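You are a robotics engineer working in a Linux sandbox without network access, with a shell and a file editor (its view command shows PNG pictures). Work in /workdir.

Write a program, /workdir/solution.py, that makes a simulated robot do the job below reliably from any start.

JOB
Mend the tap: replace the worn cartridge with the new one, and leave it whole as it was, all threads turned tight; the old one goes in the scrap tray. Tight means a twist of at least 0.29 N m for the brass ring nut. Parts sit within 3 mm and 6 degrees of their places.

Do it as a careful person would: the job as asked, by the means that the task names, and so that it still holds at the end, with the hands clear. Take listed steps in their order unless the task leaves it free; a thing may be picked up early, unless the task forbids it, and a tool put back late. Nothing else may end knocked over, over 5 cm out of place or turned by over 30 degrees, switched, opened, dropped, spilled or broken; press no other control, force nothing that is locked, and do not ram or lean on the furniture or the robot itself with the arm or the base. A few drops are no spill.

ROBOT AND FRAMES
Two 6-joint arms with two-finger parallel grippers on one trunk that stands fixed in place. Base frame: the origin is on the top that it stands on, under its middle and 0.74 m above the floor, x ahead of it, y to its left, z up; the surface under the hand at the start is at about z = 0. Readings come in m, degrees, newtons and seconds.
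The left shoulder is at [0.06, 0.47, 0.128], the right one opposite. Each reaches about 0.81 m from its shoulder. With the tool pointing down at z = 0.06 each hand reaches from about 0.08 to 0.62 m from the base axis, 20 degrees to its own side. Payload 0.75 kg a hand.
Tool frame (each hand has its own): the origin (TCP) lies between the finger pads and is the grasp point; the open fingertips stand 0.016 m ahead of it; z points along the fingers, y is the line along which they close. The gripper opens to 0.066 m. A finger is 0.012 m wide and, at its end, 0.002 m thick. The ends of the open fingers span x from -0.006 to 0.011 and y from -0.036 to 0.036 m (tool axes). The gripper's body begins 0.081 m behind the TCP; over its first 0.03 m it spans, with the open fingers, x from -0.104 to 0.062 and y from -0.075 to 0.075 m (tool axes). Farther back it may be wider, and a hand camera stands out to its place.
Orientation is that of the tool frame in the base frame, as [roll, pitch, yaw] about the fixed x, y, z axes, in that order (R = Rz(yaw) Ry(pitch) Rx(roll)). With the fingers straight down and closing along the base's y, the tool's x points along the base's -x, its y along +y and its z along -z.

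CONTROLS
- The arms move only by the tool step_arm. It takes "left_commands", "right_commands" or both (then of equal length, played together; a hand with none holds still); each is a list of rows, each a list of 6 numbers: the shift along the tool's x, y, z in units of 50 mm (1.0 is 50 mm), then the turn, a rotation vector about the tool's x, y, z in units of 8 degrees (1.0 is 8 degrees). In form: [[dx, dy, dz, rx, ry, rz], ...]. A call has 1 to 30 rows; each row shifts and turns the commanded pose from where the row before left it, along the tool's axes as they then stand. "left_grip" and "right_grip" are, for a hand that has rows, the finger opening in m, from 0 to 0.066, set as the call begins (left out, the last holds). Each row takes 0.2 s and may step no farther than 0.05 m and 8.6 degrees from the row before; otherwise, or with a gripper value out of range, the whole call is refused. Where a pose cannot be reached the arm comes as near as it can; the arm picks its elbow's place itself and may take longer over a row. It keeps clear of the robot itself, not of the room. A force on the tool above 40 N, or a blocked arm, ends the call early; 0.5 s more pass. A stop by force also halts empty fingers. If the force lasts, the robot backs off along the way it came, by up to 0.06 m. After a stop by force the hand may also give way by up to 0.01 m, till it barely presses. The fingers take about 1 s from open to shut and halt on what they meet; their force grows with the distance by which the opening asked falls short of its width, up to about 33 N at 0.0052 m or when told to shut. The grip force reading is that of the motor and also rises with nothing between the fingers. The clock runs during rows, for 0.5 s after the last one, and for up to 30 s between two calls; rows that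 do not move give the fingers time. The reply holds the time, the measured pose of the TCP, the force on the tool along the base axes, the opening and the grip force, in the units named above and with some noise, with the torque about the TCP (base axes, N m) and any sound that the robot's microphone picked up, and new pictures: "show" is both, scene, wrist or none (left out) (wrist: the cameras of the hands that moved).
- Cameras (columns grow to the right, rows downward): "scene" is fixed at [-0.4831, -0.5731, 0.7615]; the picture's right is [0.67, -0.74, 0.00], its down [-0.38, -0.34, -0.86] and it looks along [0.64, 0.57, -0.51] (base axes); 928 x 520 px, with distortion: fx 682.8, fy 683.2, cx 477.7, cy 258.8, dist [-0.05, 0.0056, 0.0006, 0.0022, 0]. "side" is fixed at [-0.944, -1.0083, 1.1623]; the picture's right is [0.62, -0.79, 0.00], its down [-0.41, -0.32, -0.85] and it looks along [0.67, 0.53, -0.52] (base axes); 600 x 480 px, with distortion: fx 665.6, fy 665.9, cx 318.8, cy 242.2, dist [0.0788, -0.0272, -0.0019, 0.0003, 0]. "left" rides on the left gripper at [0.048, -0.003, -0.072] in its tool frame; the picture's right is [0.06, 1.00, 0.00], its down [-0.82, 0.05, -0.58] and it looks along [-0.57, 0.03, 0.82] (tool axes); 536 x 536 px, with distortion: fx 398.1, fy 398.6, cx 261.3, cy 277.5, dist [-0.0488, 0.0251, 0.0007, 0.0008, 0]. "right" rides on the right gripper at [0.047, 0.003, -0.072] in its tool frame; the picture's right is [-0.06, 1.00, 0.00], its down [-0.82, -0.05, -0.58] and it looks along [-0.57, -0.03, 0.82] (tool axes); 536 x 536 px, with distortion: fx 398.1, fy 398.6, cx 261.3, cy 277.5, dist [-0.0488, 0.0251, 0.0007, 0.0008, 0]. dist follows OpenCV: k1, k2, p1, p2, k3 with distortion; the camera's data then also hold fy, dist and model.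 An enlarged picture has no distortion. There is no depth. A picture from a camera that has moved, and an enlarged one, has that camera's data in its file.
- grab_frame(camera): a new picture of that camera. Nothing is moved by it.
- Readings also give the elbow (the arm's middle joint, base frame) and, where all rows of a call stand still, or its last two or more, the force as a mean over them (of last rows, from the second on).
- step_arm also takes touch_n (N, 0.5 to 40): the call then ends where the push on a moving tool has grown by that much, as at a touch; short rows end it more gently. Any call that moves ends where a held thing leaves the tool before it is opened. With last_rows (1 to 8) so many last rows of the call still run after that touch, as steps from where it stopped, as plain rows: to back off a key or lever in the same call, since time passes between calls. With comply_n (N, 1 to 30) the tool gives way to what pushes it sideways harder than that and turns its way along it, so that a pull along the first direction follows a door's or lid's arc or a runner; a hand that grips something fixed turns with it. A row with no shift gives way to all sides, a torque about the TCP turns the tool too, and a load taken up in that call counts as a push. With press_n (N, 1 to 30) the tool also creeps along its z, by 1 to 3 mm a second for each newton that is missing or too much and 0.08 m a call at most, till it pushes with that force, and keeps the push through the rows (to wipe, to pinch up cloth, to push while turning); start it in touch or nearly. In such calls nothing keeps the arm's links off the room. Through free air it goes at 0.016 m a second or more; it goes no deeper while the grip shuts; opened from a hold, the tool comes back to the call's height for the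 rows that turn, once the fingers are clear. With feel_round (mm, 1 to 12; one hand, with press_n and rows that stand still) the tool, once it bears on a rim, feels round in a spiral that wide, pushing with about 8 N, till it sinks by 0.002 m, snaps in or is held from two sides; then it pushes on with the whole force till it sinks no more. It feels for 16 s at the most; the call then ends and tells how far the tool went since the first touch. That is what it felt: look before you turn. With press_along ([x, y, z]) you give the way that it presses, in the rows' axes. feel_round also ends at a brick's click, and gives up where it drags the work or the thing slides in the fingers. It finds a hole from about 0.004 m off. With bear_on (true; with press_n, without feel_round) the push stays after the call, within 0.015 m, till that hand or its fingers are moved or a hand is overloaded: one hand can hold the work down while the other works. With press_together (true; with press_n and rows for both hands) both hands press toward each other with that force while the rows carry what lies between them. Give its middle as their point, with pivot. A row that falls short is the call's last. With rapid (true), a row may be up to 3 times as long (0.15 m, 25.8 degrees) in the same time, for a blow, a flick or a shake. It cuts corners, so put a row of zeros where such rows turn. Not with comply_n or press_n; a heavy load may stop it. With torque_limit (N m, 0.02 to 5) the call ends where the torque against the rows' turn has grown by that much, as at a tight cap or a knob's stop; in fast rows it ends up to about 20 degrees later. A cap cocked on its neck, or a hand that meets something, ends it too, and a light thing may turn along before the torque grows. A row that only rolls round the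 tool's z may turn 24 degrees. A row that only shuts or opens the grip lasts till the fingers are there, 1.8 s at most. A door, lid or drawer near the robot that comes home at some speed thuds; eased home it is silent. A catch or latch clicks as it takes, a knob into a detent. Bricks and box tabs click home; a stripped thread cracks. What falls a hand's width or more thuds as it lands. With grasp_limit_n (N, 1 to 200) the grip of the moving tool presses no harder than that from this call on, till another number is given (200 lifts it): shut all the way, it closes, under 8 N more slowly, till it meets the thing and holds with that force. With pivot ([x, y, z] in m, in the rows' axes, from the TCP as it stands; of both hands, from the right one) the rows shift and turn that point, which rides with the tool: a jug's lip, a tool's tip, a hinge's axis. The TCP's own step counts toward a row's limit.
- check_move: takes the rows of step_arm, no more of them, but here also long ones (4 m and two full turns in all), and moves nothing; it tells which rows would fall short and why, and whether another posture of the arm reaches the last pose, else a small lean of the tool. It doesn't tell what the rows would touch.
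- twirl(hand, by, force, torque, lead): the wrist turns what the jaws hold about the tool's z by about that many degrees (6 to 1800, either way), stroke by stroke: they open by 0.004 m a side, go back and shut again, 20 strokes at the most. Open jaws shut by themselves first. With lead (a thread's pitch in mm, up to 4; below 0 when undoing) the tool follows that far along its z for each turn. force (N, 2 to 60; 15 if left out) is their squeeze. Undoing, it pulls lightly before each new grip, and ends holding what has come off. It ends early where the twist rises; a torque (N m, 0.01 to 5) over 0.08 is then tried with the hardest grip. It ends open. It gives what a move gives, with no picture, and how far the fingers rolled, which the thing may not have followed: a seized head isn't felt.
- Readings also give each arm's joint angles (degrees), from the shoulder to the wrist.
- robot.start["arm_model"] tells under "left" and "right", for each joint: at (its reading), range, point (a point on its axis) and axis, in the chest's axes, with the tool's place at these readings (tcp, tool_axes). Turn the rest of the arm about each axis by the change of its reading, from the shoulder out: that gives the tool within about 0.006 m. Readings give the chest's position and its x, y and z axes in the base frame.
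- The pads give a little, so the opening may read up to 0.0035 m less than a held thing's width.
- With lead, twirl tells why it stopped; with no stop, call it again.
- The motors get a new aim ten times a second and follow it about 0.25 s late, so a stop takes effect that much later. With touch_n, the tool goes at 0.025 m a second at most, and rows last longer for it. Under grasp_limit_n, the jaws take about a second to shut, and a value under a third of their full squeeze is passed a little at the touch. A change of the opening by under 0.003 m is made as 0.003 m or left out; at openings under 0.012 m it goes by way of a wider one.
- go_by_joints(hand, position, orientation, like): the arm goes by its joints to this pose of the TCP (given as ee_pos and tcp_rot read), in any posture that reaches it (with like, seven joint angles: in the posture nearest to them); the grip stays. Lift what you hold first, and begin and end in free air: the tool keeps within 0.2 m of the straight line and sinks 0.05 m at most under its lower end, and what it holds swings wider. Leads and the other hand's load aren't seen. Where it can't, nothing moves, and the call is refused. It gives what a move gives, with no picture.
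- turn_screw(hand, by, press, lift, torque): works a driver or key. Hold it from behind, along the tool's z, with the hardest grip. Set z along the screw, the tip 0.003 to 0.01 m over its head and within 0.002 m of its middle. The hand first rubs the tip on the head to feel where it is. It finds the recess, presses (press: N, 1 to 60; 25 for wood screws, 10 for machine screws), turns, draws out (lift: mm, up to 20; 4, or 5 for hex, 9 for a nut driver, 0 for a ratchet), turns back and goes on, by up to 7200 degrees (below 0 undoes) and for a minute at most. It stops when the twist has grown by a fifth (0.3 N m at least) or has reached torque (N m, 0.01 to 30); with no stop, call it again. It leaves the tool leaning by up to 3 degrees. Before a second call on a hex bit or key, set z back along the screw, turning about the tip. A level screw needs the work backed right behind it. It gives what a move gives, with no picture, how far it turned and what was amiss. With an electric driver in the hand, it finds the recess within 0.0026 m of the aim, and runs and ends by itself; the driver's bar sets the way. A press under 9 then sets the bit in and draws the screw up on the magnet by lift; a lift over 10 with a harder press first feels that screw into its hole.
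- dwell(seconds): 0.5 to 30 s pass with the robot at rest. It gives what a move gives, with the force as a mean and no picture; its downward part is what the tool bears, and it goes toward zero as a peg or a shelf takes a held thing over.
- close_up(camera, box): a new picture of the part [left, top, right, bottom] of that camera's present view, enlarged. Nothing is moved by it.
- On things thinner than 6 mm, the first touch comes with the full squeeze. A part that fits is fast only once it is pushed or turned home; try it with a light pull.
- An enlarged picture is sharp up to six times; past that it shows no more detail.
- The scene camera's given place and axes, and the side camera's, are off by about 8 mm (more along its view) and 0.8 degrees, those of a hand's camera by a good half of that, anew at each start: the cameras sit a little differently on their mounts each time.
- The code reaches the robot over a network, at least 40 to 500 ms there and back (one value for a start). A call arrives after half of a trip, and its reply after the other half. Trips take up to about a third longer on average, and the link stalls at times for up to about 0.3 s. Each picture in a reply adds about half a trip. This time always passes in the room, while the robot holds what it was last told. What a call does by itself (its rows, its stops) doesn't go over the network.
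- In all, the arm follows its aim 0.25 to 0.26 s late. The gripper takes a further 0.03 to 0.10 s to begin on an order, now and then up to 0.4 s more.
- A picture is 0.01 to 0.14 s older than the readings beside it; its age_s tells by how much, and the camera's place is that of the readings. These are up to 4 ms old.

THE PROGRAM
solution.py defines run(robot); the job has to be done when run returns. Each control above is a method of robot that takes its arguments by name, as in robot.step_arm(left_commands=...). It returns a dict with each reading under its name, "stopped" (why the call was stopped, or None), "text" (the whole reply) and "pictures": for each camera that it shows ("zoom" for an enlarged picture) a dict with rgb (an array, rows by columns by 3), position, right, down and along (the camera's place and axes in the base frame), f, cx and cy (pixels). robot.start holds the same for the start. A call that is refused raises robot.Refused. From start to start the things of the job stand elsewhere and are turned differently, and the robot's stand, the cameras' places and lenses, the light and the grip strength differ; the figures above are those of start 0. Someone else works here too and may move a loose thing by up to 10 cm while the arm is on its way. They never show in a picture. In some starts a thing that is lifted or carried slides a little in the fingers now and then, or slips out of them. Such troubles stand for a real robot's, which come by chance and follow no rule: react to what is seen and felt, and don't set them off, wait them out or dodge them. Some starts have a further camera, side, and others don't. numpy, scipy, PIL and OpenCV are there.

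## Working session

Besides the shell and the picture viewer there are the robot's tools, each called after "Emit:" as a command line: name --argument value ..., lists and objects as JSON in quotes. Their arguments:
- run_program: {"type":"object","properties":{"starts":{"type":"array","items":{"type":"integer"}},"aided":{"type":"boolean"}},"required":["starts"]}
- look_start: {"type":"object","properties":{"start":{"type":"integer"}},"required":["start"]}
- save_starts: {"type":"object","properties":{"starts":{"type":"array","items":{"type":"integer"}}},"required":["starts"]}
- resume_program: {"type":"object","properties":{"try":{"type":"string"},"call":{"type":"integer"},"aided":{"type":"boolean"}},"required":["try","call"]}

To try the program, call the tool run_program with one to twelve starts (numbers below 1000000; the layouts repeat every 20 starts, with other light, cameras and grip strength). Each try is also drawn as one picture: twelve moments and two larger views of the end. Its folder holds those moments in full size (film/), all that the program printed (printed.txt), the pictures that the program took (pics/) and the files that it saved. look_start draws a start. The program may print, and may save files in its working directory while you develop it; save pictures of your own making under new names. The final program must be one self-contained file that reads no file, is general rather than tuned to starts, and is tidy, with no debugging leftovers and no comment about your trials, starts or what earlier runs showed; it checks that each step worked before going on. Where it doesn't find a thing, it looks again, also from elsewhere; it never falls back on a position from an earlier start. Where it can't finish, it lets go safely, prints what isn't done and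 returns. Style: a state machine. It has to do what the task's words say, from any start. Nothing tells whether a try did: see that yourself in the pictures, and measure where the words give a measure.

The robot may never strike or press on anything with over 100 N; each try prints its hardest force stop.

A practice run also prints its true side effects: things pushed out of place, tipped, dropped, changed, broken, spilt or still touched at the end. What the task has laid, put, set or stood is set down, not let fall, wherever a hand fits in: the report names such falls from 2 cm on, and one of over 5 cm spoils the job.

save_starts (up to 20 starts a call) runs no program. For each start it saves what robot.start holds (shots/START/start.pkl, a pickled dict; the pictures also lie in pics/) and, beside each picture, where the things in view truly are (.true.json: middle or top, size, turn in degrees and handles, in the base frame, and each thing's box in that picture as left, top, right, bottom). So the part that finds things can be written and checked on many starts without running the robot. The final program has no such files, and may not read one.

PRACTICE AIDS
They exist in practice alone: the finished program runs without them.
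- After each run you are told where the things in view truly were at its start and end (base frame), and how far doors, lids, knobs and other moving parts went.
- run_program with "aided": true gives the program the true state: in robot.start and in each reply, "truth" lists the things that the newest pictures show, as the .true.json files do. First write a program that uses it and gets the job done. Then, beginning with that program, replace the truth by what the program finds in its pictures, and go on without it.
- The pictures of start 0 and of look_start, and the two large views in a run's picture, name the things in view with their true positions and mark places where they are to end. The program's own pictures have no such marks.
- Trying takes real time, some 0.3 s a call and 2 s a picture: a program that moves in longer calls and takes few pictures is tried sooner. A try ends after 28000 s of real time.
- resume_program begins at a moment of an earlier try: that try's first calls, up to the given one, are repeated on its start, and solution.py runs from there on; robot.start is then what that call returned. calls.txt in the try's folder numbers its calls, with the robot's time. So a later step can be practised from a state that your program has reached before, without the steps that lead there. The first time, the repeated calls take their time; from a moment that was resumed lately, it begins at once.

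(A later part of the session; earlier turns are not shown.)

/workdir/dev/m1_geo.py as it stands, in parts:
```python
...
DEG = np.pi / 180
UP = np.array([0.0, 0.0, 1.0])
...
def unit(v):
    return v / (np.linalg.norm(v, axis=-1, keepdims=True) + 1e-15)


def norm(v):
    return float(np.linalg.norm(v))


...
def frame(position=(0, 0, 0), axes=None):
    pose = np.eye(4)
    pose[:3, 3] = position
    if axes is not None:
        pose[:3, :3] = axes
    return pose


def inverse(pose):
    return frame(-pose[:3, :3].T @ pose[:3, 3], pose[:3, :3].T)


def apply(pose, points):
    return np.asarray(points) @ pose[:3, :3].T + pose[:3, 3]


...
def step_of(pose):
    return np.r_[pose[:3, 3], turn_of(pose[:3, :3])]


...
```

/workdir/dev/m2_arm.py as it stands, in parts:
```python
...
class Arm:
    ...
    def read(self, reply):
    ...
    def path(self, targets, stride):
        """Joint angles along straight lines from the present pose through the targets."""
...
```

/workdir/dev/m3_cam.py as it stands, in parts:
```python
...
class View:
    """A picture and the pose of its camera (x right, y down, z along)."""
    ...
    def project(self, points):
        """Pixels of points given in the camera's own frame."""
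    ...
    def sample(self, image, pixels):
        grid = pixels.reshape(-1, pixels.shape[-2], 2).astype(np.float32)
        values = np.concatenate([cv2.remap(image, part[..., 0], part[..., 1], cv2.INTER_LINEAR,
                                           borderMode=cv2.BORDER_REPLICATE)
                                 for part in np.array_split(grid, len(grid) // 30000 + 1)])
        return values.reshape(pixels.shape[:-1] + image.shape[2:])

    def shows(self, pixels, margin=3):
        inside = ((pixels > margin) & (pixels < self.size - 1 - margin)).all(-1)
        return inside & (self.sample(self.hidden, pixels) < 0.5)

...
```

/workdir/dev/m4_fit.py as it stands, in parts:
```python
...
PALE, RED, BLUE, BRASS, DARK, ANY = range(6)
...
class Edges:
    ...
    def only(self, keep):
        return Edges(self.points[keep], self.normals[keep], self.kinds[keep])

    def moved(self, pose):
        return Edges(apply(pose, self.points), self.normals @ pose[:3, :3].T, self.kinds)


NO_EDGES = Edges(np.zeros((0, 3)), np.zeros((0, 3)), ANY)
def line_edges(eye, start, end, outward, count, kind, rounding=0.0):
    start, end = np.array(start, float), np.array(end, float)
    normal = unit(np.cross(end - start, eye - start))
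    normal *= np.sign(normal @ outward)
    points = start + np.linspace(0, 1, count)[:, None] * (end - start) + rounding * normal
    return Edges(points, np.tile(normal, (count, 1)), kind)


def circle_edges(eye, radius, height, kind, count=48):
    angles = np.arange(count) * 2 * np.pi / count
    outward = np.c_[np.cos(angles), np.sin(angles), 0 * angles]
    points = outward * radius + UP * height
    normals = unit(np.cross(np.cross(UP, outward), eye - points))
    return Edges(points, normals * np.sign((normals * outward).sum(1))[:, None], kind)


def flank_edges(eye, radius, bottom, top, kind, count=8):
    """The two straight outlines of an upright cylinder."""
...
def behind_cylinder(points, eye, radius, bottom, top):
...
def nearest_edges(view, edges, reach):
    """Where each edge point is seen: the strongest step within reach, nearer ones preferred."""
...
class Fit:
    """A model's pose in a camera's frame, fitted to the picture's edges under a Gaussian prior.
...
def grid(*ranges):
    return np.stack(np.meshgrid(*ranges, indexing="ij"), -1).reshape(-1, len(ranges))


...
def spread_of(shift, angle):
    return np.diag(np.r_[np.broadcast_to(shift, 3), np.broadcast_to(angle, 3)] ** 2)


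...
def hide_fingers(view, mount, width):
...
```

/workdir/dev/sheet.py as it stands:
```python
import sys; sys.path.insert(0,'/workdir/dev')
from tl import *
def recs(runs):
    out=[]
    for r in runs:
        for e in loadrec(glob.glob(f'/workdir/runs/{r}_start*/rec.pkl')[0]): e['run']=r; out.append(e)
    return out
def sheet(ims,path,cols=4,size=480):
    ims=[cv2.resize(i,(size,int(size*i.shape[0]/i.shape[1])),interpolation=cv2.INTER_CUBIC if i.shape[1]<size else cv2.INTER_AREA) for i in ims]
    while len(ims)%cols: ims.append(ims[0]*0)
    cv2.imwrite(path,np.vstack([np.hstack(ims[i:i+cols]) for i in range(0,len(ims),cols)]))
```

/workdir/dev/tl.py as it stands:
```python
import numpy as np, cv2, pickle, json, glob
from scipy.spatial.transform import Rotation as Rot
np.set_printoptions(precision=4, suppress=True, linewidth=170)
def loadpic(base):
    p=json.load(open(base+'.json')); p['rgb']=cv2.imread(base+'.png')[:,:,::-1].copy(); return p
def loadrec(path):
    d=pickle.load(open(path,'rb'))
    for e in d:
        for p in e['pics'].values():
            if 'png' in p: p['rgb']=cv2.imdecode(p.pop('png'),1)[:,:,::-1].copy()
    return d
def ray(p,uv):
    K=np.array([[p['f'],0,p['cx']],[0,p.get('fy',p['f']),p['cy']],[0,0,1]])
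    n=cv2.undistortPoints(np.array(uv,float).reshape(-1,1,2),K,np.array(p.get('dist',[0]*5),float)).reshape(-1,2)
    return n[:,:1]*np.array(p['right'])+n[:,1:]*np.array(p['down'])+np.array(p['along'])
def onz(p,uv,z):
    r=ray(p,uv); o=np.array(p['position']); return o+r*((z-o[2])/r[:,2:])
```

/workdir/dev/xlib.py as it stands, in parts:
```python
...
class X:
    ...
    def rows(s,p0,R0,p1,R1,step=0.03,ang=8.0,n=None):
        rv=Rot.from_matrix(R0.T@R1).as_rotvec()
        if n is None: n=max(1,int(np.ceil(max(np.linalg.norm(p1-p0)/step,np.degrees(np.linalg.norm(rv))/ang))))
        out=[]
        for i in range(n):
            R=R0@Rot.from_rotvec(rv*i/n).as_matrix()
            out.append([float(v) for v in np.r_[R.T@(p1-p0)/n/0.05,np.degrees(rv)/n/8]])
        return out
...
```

View /tmp/a.png

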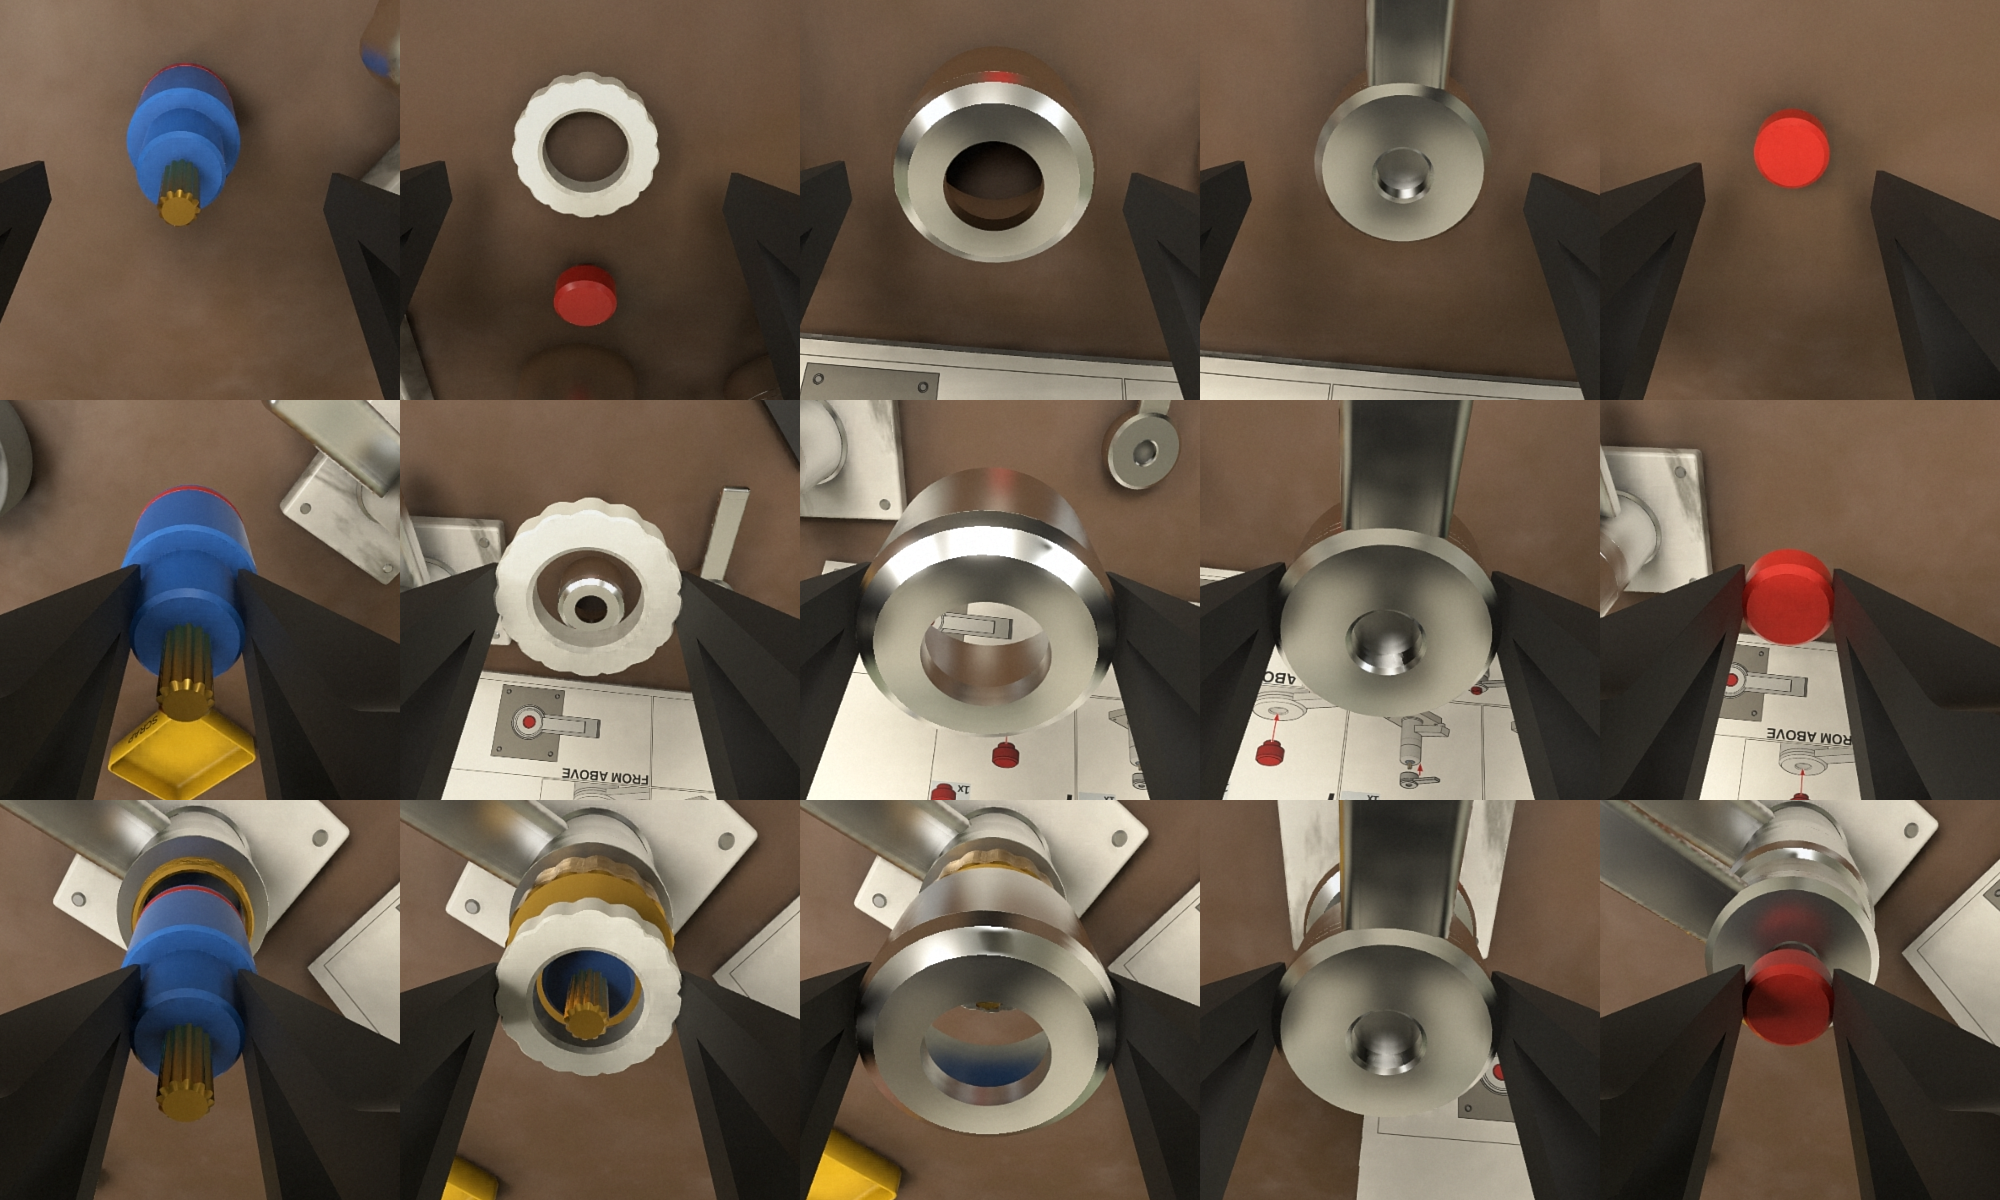

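```bash
cd /workdir/dev; cat > m6_shapes.py <<'E'
# ---------------------------------------------------------------- shapes (lengths in mm, from each part's foot)

class Turned:
    """A part that is round about its z axis.

    `solids` are the cylinders (radius, bottom, top) that hide things; `rims` are its circular outlines and
    `creases` the circles that also show against the part itself, both as (radius, height).
    """

    def __init__(self, colour, solids, rims, creases=()):
        self.colour = colour
        self.solids, self.rims, self.creases = (np.array(rows, float) / 1000 for rows in (solids, rims, creases))
        self.radius, self.height = self.solids[:, 0].max(), self.solids[:, 2].max()

    def hides(self, points, eye, margin=0.0):
        return np.any([behind_cylinder(points, eye, radius + margin, bottom - margin, top + margin)
                       for radius, bottom, top in self.solids], axis=0)

    def __call__(self, eye):
        outline = sum((circle_edges(eye, radius, height, self.colour) for radius, height in self.rims), NO_EDGES)
        if self.colour != ANY:
            outline = sum((flank_edges(eye, radius, bottom + 0.001, top - 0.001, self.colour, 6)
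                           for radius, bottom, top in self.solids[self.solids[:, 2] - self.solids[:, 1] > 0.012]), outline)
        beyond = outline.points + 0.0005 * outline.normals
        edges = outline.only(~self.hides(beyond + unit(beyond - eye), eye))
        edges = sum((circle_edges(eye, radius, height, ANY) for radius, height in self.creases), edges)
        return edges.only(~self.hides(edges.points, eye, -0.0004))


class Lever(Turned):
    """The hub, with a handle toward -x."""

    HANDLE = np.array([[-0.097, -0.012, 0.018], [-0.02, 0.012, 0.034]])

    def __call__(self, eye):
        edges = super().__call__(eye)
        edges = edges.only((edges.points[:, 0] > 0) | (abs(edges.points[:, 1]) < 0.013) & (edges.points[:, 0] > -0.012)
                           | (abs(edges.points[:, 1]) > 0.013))
        for side in (-1, 1):
            edges += line_edges(eye, [-0.03, side * HW, HZ0], [-0.093, side * HW, HZ1], [0, side, 0], 24, ANY)
        return edges

HW,HZ0,HZ1=0.012,0.024,0.032
SHAPES = {
    "button": Turned(RED, [(6.5, 0, 8), (11, 8, 15), (10, 15, 16)], [(11, 8.5), (11, 15), (10, 16)]),
    "lever": Lever(ANY, [(24, 0, 25), (21.5, 25, 28)], [], [(21.5, 28), (24, 25.5), (7.5, 28)]),
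    "dome": Turned(ANY, [(27.5, 0, 35), (23.5, 35, 39)], [], [(23.5, 39), (27.5, 35), (13.5, 39)]),
    "ring": Turned(PALE, [(20.6, 0, 9)], [(20.6, 0), (20.6, 9)], [(13.3, 9)]),
    "nut": Turned(BRASS, [(24.2, 0, 20)], [(24.2, 0), (24.2, 20)], [(13.2, 20)]),
    "new": Turned(BLUE, [(17.5, 0, 36), (16.5, 36, 37), (12, 37, 56), (11, 56, 57), (4.8, 57, 75)], [(17.5, 6), (17.5, 36), (12, 56)], [(4.8,74)]),
    "old": Turned(ANY, [(17.5, 0, 36), (16.5, 36, 37), (12, 37, 56), (11, 56, 57), (4.8, 57, 75)], [(17.5, 1), (17.5, 36), (12, 56)], [(4.8,74)]),
}
E
cat > fitparts.py <<'E'
import sys; sys.path.insert(0,'/workdir/dev')
from sheet import *
for f in ('m1_geo','m2_arm','m3_cam','m4_fit','m6_shapes'): exec(open(f'/workdir/dev/{f}.py').read())
SEAT=dict(button=.160,lever=.140,dome=.100,ring=.123,nut=.103,old=.082,new=.082)
TABLE=dict(new=(.138,.089),ring=(.152,.284),nut=(.087,.285),dome=(.27,.283),lever=(.269,.377),button=(.205,.285),old=(.076,.189))
def samples(R):
    out={}; grasp={}
    for e in R:
        n,_,t=e['tag'].partition('_')
        if n not in SEAT: continue
        v=View(e['pics']['p']); v.pose=e['tool']@e['mount']; hide_fingers(v,e['mount'],e['width'])
        tz=e['tool'][2,3]
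        if t in('pre','grip'): P=e['tap']@frame(UP*(SEAT[n]+(0.004 if n=='nut' and e['run']=='010' else 0)))
        elif t in('over','table','picked'): P=frame([*TABLE[n],0])
        elif t in('held','low','up','over_tap'): P=e['tool']@grasp[n]
        else: continue
        if t in('grip','picked'): grasp[n]=inverse(e['tool'])@P
        if n=='old' and t in('held','low'): continue
        out.setdefault(n,[]).append((t,v,inverse(v.pose)@P))
    return out
def draw(v,f,k=2,c=(240,230),h=170):
    im=cv2.resize(v.rgb[:,:,::-1].astype(np.uint8),None,fx=k,fy=k,interpolation=cv2.INTER_CUBIC)
    if hasattr(f,'edges'):
        px=v.project(apply(f.pose,f.edges.points))
        for p,g in zip(px,f.good): cv2.circle(im,tuple(np.round((p+0.5)*k-0.5).astype(int)),1,(0,255,0) if g else (0,0,255),-1)
    return im[(c[1]-h)*k:(c[1]+h)*k,(c[0]-h)*k:(c[0]+h)*k]
if __name__=='__main__':
  S=samples(recs(['008','009','010','011','013'])); ims=[]
  for n in sys.argv[1:]:
    sh=SHAPES[n]; rows={}
    for t,v,ex in S[n]:
        f=Fit(v,sh,ex,spread_of(0.001,0.5*DEG),reaches=(8,5,3,2.5)); print(n,t,'share %.2f'%f.share,f.count,(step_of(inverse(ex)@f.pose)*[1e3,1e3,1e3,57,57,57]).round(1))
        if t in('grip','held','over','over_tap','up','table') : ims.append(draw(v,f))
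        # per circle residuals
        eye=inverse(f.pose)[:3,3]; E=sh(eye); E=E.only(v.shows(v.project(apply(f.pose,E.points))))
        seen,nor,w=nearest_edges(v,E.moved(f.pose),4); px=v.project(apply(f.pose,E.points)); m=((seen-px)*nor).sum(1)
        rad=unit(E.points*[1,1,0]); dr=((v.project(apply(f.pose,E.points+1e-4*rad))-px)*nor).sum(1)*10; dz=((v.project(apply(f.pose,E.points+1e-4*UP))-px)*nor).sum(1)*10
        for p,a,b,c,d in zip(E.points,m,dr,dz,w): rows.setdefault((round(norm(p[:2])*1e3,1),round(p[2]*1e3,1)),[]).append((a,b,c,d))
    for k,r in sorted(rows.items()):
        r=np.array(r)
        if len(r)<40: continue
        x=np.zeros(2)
        for s in (2,1,.7,.7):
            w=r[:,3]/(1+((r[:,0]-r[:,1:3]@x)/s)**2)**2; A=r[:,1:3]; x=np.linalg.solve(A.T@(A*w[:,None])+np.eye(2)*3,A.T@(w*r[:,0]))
        print('   ',k,'n',len(r),'-> r %.2f z %.2f'%(k[0]+x[0],k[1]+x[1]),'good %.2f'%np.mean((abs(r[:,0]-r[:,1:3]@x)<.8)&(r[:,3]>.25)))
  sheet(ims,'/tmp/a.png',cols=4,size=500)
E
python3 fitparts.py button lever dome ring nut new old
```

```text
button pre share 0.50 36 [ 0.7 -1.  -1.7  0.1  0.1  0. ]
button grip share 0.46 22 [-0.3 -0.2 -0.1  0.   0.   0. ]
button held share 0.66 31 [-0.2  0.2  0.3 -0.1 -0.   0. ]
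button low share 0.68 32 [-0.1  0.2  0.2 -0.1 -0.1  0. ]
button table share 0.03 2 [ 0.3  0.3  0.1 -0.   0.   0. ]
button over share 0.02 1 [-0.2 -0.  -0.1 -0.  -0.  -0. ]
button over share 0.03 2 [-0.1 -0.1 -0.1  0.  -0.   0. ]
button picked share 0.02 1 [ 0.   0.1  0.  -0.   0.   0. ]
button up share 0.02 1 [ 0.2  0.3  0.1 -0.   0.   0. ]
button over_tap share 0.02 1 [-0. -0. -0.  0. -0. -0.]
    (10.0, np.float64(16.0)) n 80 -> r 10.42 z 15.81 good 0.72
    (11.0, np.float64(8.5)) n 216 -> r 10.91 z 8.21 good 0.18
    (11.0, np.float64(15.0)) n 238 -> r 10.92 z 15.04 good 0.33
lever pre share 0.26 37 [ 1.2  0.3 -1.8  0.1 -0.1  0. ]
lever grip share 0.25 28 [-0.3  0.2 -0.1  0.  -0.1 -0. ]
lever held share 0.23 27 [ 0.5  0.3 -1.1 -0.1  0.2 -0.2]
lever low share 0.50 58 [ 0.7  0.2 -2.6  0.1 -0.3  0. ]
lever table share 0.09 12 [-1.  -0.4 -0.1  0.1 -0.1 -0. ]
lever over share 0.09 12 [-0.6 -0.1 -0.3  0.  -0.1  0. ]
lever over share 0.07 9 [-0.1  0.5 -0.4 -0.1  0.1  0. ]
lever picked share 0.10 11 [ 0.1 -0.7 -0.2 -0.   0.1 -0. ]
lever up share 0.10 10 [ 0.2  0.2 -0.2 -0.1  0.  -0. ]
lever over_tap share 0.09 9 [-0.1 -0.1 -0.6 -0.1  0.1  0. ]
    (7.5, np.float64(28.0)) n 446 -> r 7.53 z 28.00 good 0.22
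    (21.5, np.float64(28.0)) n 330 -> r 21.46 z 28.06 good 0.21
    (24.0, np.float64(25.5)) n 320 -> r 23.95 z 25.41 good 0.14
dome pre share 0.25 35 [ 0.8 -0.8 -2.2  0.2 -0.1  0. ]
dome grip share 0.25 29 [ 0.6 -0.7 -1.9  0.2  0.1  0. ]
dome held share 0.26 31 [ 0.  -0.4 -1.3  0.5  0.4 -0. ]
dome low share 0.31 36 [ 0.5 -0.1 -0.6 -0.3  0.4 -0. ]
dome table share 0.10 14 [ 0.1 -0.9 -0.   0.3  0.1 -0. ]
dome over share 0.09 13 [-0.1 -0.8  0.8  0.1 -0.1 -0. ]
dome over share 0.10 14 [ 0.6 -0.3  0.3 -0.   0.  -0. ]
dome picked share 0.10 11 [ 0.  -0.4  0.2  0.2 -0.1  0. ]
dome up share 0.08 9 [ 0.1 -0.5  0.4  0.   0.1 -0. ]
dome over_tap share 0.08 9 [-0.2 -0.4  0.3  0.  -0.1  0. ]
    (13.5, np.float64(39.0)) n 443 -> r 13.30 z 39.31 good 0.15
    (23.5, np.float64(39.0)) n 418 -> r 23.49 z 38.91 good 0.10
    (27.5, np.float64(35.0)) n 400 -> r 27.50 z 35.01 good 0.24
ring pre share 0.51 52 [ 0.1 -0.3 -0.4  0.2  0.3 -0. ]
ring grip share 0.50 45 [ 0.1 -0.5 -0.4  0.1  0.2 -0. ]
ring held share 0.52 46 [-0.  -0.6 -0.1 -0.4 -0.1  0. ]
ring low share 0.50 45 [ 0.1 -0.5 -0.6  0.2  0.1 -0. ]
ring table share 0.05 5 [ 0.4  0.2  0.1 -0.   0.   0. ]
ring over share 0.05 5 [-0.2 -0.4  0.1  0.  -0.1  0. ]
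ring over share 0.05 5 [-0.1 -1.   0.2  0.  -0.  -0. ]
ring picked share 0.05 4 [ 0.2  0.  -0.   0.   0.   0. ]
ring up share 0.06 5 [ 0.5 -0.4  0.  -0.   0.   0. ]
ring over_tap share 0.15 13 [-0.3  0.4 -0.2 -0.  -0.  -0. ]
    (13.3, np.float64(9.0)) n 452 -> r 13.38 z 9.18 good 0.31
    (20.6, np.float64(0.0)) n 192 -> r 20.63 z 0.43 good 0.24
    (20.6, np.float64(9.0)) n 293 -> r 20.68 z 8.80 good 0.17
nut pre share 0.26 30 [ 0.9 -1.5 -2.   0.2 -0.   0. ]
nut pre share 0.25 29 [ 0.4 -0.4 -1.3  0.1 -0.2  0. ]
nut grip share 0.33 31 [ 0.4 -1.1 -1.   0.5  0.4  0. ]
nut held share 0.35 33 [ 0.4 -0.1 -1.  -0.2 -0.5  0. ]
nut low share 0.41 39 [ 0.6 -0.2 -1.3 -0.3 -0.3 -0. ]
nut table share 0.10 11 [ 0.2 -0.6  0.1  0.   0.  -0. ]
nut over share 0.08 9 [ 0.2 -0.7 -0.4  0.1  0.  -0. ]
nut over share 0.09 10 [ 0.6 -0.8  0.8  0.   0.  -0. ]
nut picked share 0.04 4 [ 0.2  0.   0.1  0.  -0.   0. ]
nut up share 0.07 7 [ 0.3  0.2 -0.3  0.1  0.1  0. ]
nut over_tap share 0.06 6 [ 0.4  0.2 -0.2  0.  -0.1  0. ]
    (13.2, np.float64(20.0)) n 500 -> r 13.16 z 19.94 good 0.20
    (24.2, np.float64(0.0)) n 194 -> r 24.17 z -0.02 good 0.11
    (24.2, np.float64(20.0)) n 332 -> r 24.13 z 20.10 good 0.22
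new over share 0.09 11 [ 0.4 -0.3  0.2  0.1 -0.  -0. ]
new over share 0.13 14 [ 0.5  0.2  0.3 -0.1 -0.1  0. ]
new picked share 0.08 6 [-0.2 -0.  -0.1  0.  -0.1 -0. ]
new up share 0.12 10 [-0.1  0.  -0.  -0.  -0.   0. ]
new over_tap share 0.10 8 [-0.1  0.  -0.  -0.  -0.   0. ]
    (4.8, np.float64(74.0)) n 213 -> r 4.82 z 74.02 good 0.19
    (12.0, np.float64(56.0)) n 52 -> r 12.04 z 56.01 good 0.06
    (17.5, np.float64(6.0)) n 54 -> r 17.50 z 6.00 good 0.00
    (17.5, np.float64(36.0)) n 86 -> r 17.50 z 36.01 good 0.03
old pre share 0.50 48 [ 0.3 -0.9 -0.6 -0.3 -0.1 -0. ]
old grip share 0.61 51 [ 0.2 -0.4 -1.3  0.2 -0.   0. ]
old table share 0.10 10 [ 0.1 -0.9  0.1  0.2  0.1 -0. ]
    (4.8, np.float64(74.0)) n 116 -> r 4.81 z 73.99 good 0.38
    (12.0, np.float64(56.0)) n 60 -> r 11.95 z 56.09 good 0.60
    (17.5, np.float64(1.0)) n 66 -> r 17.57 z 1.13 good 0.12
    (17.5, np.float64(36.0)) n 45 -> r 17.45 z 36.07 good 0.42
```

```bash
cd /workdir/dev; sed -i "s/P=frame(\[\*TABLE\[n\],0\])/P=e['tap']@frame([TABLE[n][0]-.27,TABLE[n][1]-.15,0])/; s/round(p\[2\]\*1e3,1)/float(round(p[2]*1e3,1))/" fitparts.py; python3 fitparts.py lever dome nut | grep -v -E "^\w+ (low|picked|up)"; python3 - <<'E'
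import sys; sys.path.insert(0,'/workdir/dev')
from sheet import *
for r in ('008','009','013'): print(recs([r])[-1]['tap'][:3,3])
E
```

```text
lever pre share 0.26 37 [ 1.2  0.3 -1.8  0.1 -0.1  0. ]
lever grip share 0.25 28 [-0.3  0.2 -0.1  0.  -0.1 -0. ]
lever held share 0.23 27 [ 0.5  0.3 -1.1 -0.1  0.2 -0.2]
lever table share 0.20 28 [ 0.2  1.4  0.1 -0.1  0.1  0. ]
lever over share 0.26 36 [ 0.2  1.5  0.1 -0.   0.1  0. ]
lever over share 0.19 26 [ 0.3  1.3 -0.2 -0.1  0.2  0. ]
lever over_tap share 0.40 45 [ 0.1  0.2 -1.2  0.2  0.2  0.5]
    (7.5, 28.0) n 480 -> r 7.53 z 28.01 good 0.34
    (21.5, 28.0) n 325 -> r 21.47 z 28.03 good 0.33
    (24.0, 25.5) n 299 -> r 23.95 z 25.45 good 0.26
dome pre share 0.25 35 [ 0.8 -0.8 -2.2  0.2 -0.1  0. ]
dome grip share 0.25 29 [ 0.6 -0.7 -1.9  0.2  0.1  0. ]
dome held share 0.26 31 [ 0.  -0.4 -1.3  0.5  0.4 -0. ]
dome table share 0.19 28 [ 0.9  0.1  0.7  0.1  0.2 -0. ]
dome over share 0.19 28 [ 0.7 -0.1  1.  -0.  -0.1  0. ]
dome over share 0.22 31 [ 0.7  0.3  0.5  0.2  0.1 -0. ]
dome over_tap share 0.14 17 [ 0.2 -0.3 -0.8  0.1  0.5  0. ]
    (13.5, 39.0) n 480 -> r 13.27 z 39.32 good 0.20
    (23.5, 39.0) n 418 -> r 23.59 z 38.86 good 0.18
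    (27.5, 35.0) n 383 -> r 27.49 z 34.98 good 0.30
nut pre share 0.26 30 [ 0.9 -1.5 -2.   0.2 -0.   0. ]
nut pre share 0.25 29 [ 0.4 -0.4 -1.3  0.1 -0.2  0. ]
nut grip share 0.33 31 [ 0.4 -1.1 -1.   0.5  0.4  0. ]
nut held share 0.35 33 [ 0.4 -0.1 -1.  -0.2 -0.5  0. ]
nut table share 0.49 56 [-0.6 -1.3 -1.9 -0.4  0.5  0. ]
nut over share 0.41 47 [-0.7 -1.3 -1.1  0.2 -0.1  0. ]
nut over share 0.43 49 [-0.  -1.4 -1.9 -0.4  0.4  0. ]
nut over_tap share 0.28 27 [-0.4 -0.5 -1.5 -0.   0.4  0. ]
    (13.2, 20.0) n 528 -> r 13.07 z 19.86 good 0.32
    (24.2, 0.0) n 205 -> r 24.19 z -0.18 good 0.17
    (24.2, 20.0) n 303 -> r 24.21 z 20.00 good 0.65
[0.2743 0.1374 0.    ]
[0.2743 0.1374 0.    ]
[0.2743 0.1374 0.    ]
```

View /tmp/a.png

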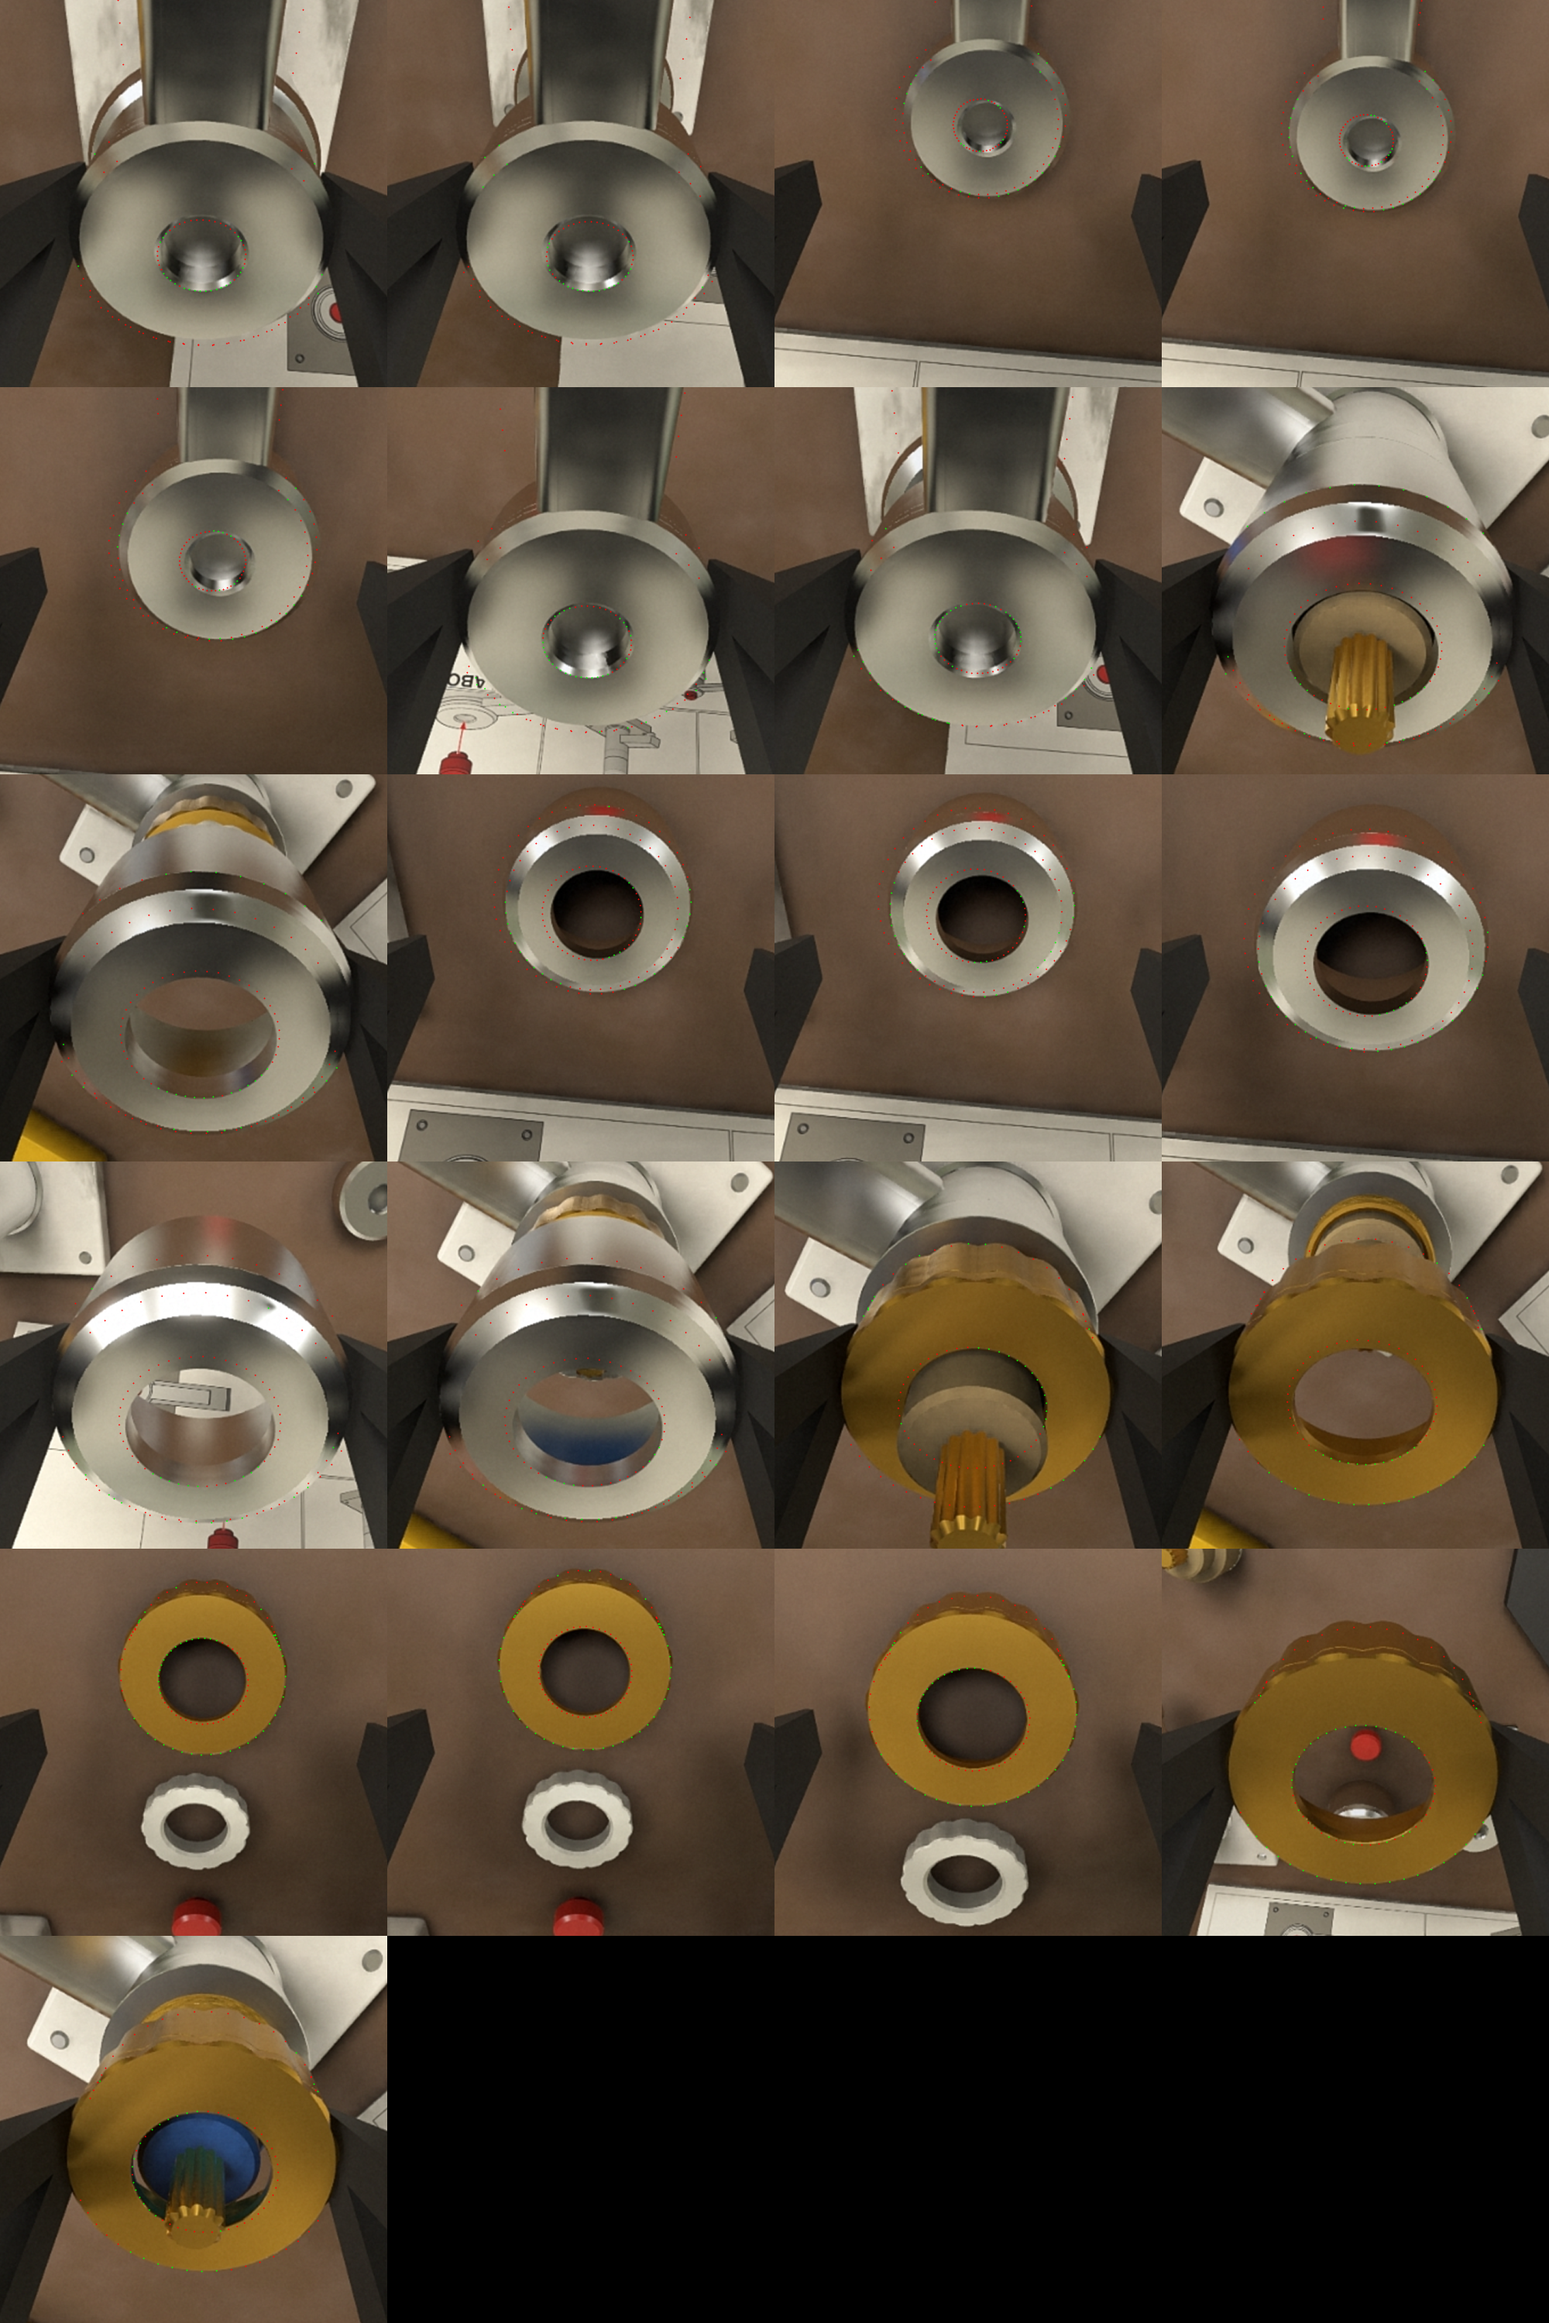

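```bash
cd /workdir/dev; cat > scan.py <<'E'
import sys; sys.path.insert(0,'/workdir/dev')
from fitparts import *
from scipy.ndimage import maximum_filter
R=recs(['008','009','010','011','013']); S=samples(R)
STAGE=dict(s_ring=('ring',),s_nut=('nut',),s_old=('old',),s_new=('new',),s_dome2=('dome',),s_lever2=('lever',),cal=('button',),s_empty=('body',))
SEAT['body']=0.08
for e in R:
    for n in STAGE.get(e['tag'],()):
        v=View(e['pics']['p']); v.pose=e['tool']@e['mount']; hide_fingers(v,e['mount'],e['width'])
        S.setdefault(n,[]).append(('orbit',v,inverse(v.pose)@e['tap']@frame(UP*SEAT[n])))
def mag(v):
    g=cv2.GaussianBlur(v.rgb,(0,0),0.9); return cv2.Sobel(g,-1,1,0)/8,cv2.Sobel(g,-1,0,1)/8,g.mean(2)+40
def heat(v,G,P,rs,zs):
    a=np.arange(60)*2*np.pi/60; o=np.c_[np.cos(a),np.sin(a),0*a]; t=np.cross(UP,o)
    pts=rs[:,None,None,None]*o+zs[None,:,None,None]*UP
    px=v.project(apply(P,pts)); tg=unit(v.project(apply(P,pts+1e-4*t))-px)
    s=np.linalg.norm(v.sample(G[0],px)*tg[...,1:]-v.sample(G[1],px)*tg[...,:1],axis=-1)/v.sample(G[2],px)
    return (np.minimum(s,0.08)*v.shows(px)).mean(-1)/0.08
for n in sys.argv[1:]:
    H=dict(button=18,lever=32,dome=42,ring=12,nut=23,old=78,new=78,body=36)[n]
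    rs=np.arange(3,30,0.2)/1e3; zs=np.arange(max(-2,H-45),H,0.3)/1e3
    V=[(t,v,mag(v),P) for t,v,P in S[n] if t in('pre','grip','held','low','orbit','over','table','picked')]
    use=[x for x in V if x[0] in('grip','held','low','orbit','pre')]
    for it in range(3):
        h=np.mean([heat(v,G,P,rs,zs) for t,v,G,P in use],0)
        pk=np.argwhere((h==maximum_filter(h,(7,9)))); pk=sorted(pk,key=lambda i:-h[i[0],i[1]])[:6]
        if it==2: break
        top=pk[:3]; use=[]
        for t,v,G,P in V:
            for step,m in((0.0005,5 if t in('over','table','picked') else 2),(0.00012,3)):
                g=np.arange(-m,m+1)*step; c=grid(g,g,[0])
                sc=[sum(heat(v,G,P@frame(x),rs[i:i+1],zs[j:j+1])[0,0] for i,j in top) for x in c]; P=P@frame(c[np.argmax(sc)])
            use.append((t,v,G,P))
    print(n,len(V),[(round(rs[i]*1e3,1).item(),round(zs[j]*1e3,1).item(),round(h[i,j].item(),2)) for i,j in pk])
E
python3 scan.py button lever dome ring nut old new body
```

```text
button 15 [(10.6, 14.5, 0.76), (11.8, 10.6, 0.63), (9.4, 17.2, 0.6), (21.2, 6.4, 0.37), (9.2, 7.3, 0.37), (23.6, 3.7, 0.34)]
lever 10 [(7.2, 25.6, 0.82), (21.0, 26.8, 0.79), (8.2, 26.5, 0.77), (23.2, 24.1, 0.69), (4.2, 31.6, 0.64), (4.6, 24.4, 0.38)]
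dome 10 [(12.6, 39.7, 0.95), (21.4, 39.4, 0.81), (25.4, 37.0, 0.81), (27.0, 34.3, 0.66), (5.2, 41.8, 0.46), (4.0, 38.5, 0.43)]
ring 13 [(20.4, 8.8, 0.86), (12.4, 8.2, 0.81), (13.4, 10.0, 0.81), (11.6, 4.3, 0.71), (20.6, 1.0, 0.55), (19.8, -2.0, 0.54)]
nut 14 [(23.6, 19.6, 0.82), (12.2, 20.2, 0.81), (10.2, 15.7, 0.57), (23.4, -1.7, 0.47), (24.0, 1.0, 0.45), (27.0, -2.0, 0.4)]
old 8 [(4.8, 73.8, 0.88), (11.8, 55.8, 0.87), (3.8, 75.0, 0.81), (17.2, 36.0, 0.74), (5.0, 57.9, 0.73), (18.6, 33.3, 0.68)]
new 8 [(4.8, 60.6, 0.79), (4.0, 77.1, 0.79), (11.4, 58.8, 0.75), (17.4, 38.7, 0.75), (5.0, 64.8, 0.68), (18.0, 34.5, 0.67)]
body 5 [(20.0, 30.7, 0.93), (18.0, 28.9, 0.93), (19.6, 16.6, 0.93), (18.8, 31.0, 0.89), (27.0, 20.5, 0.87), (17.2, 21.4, 0.86)]
```

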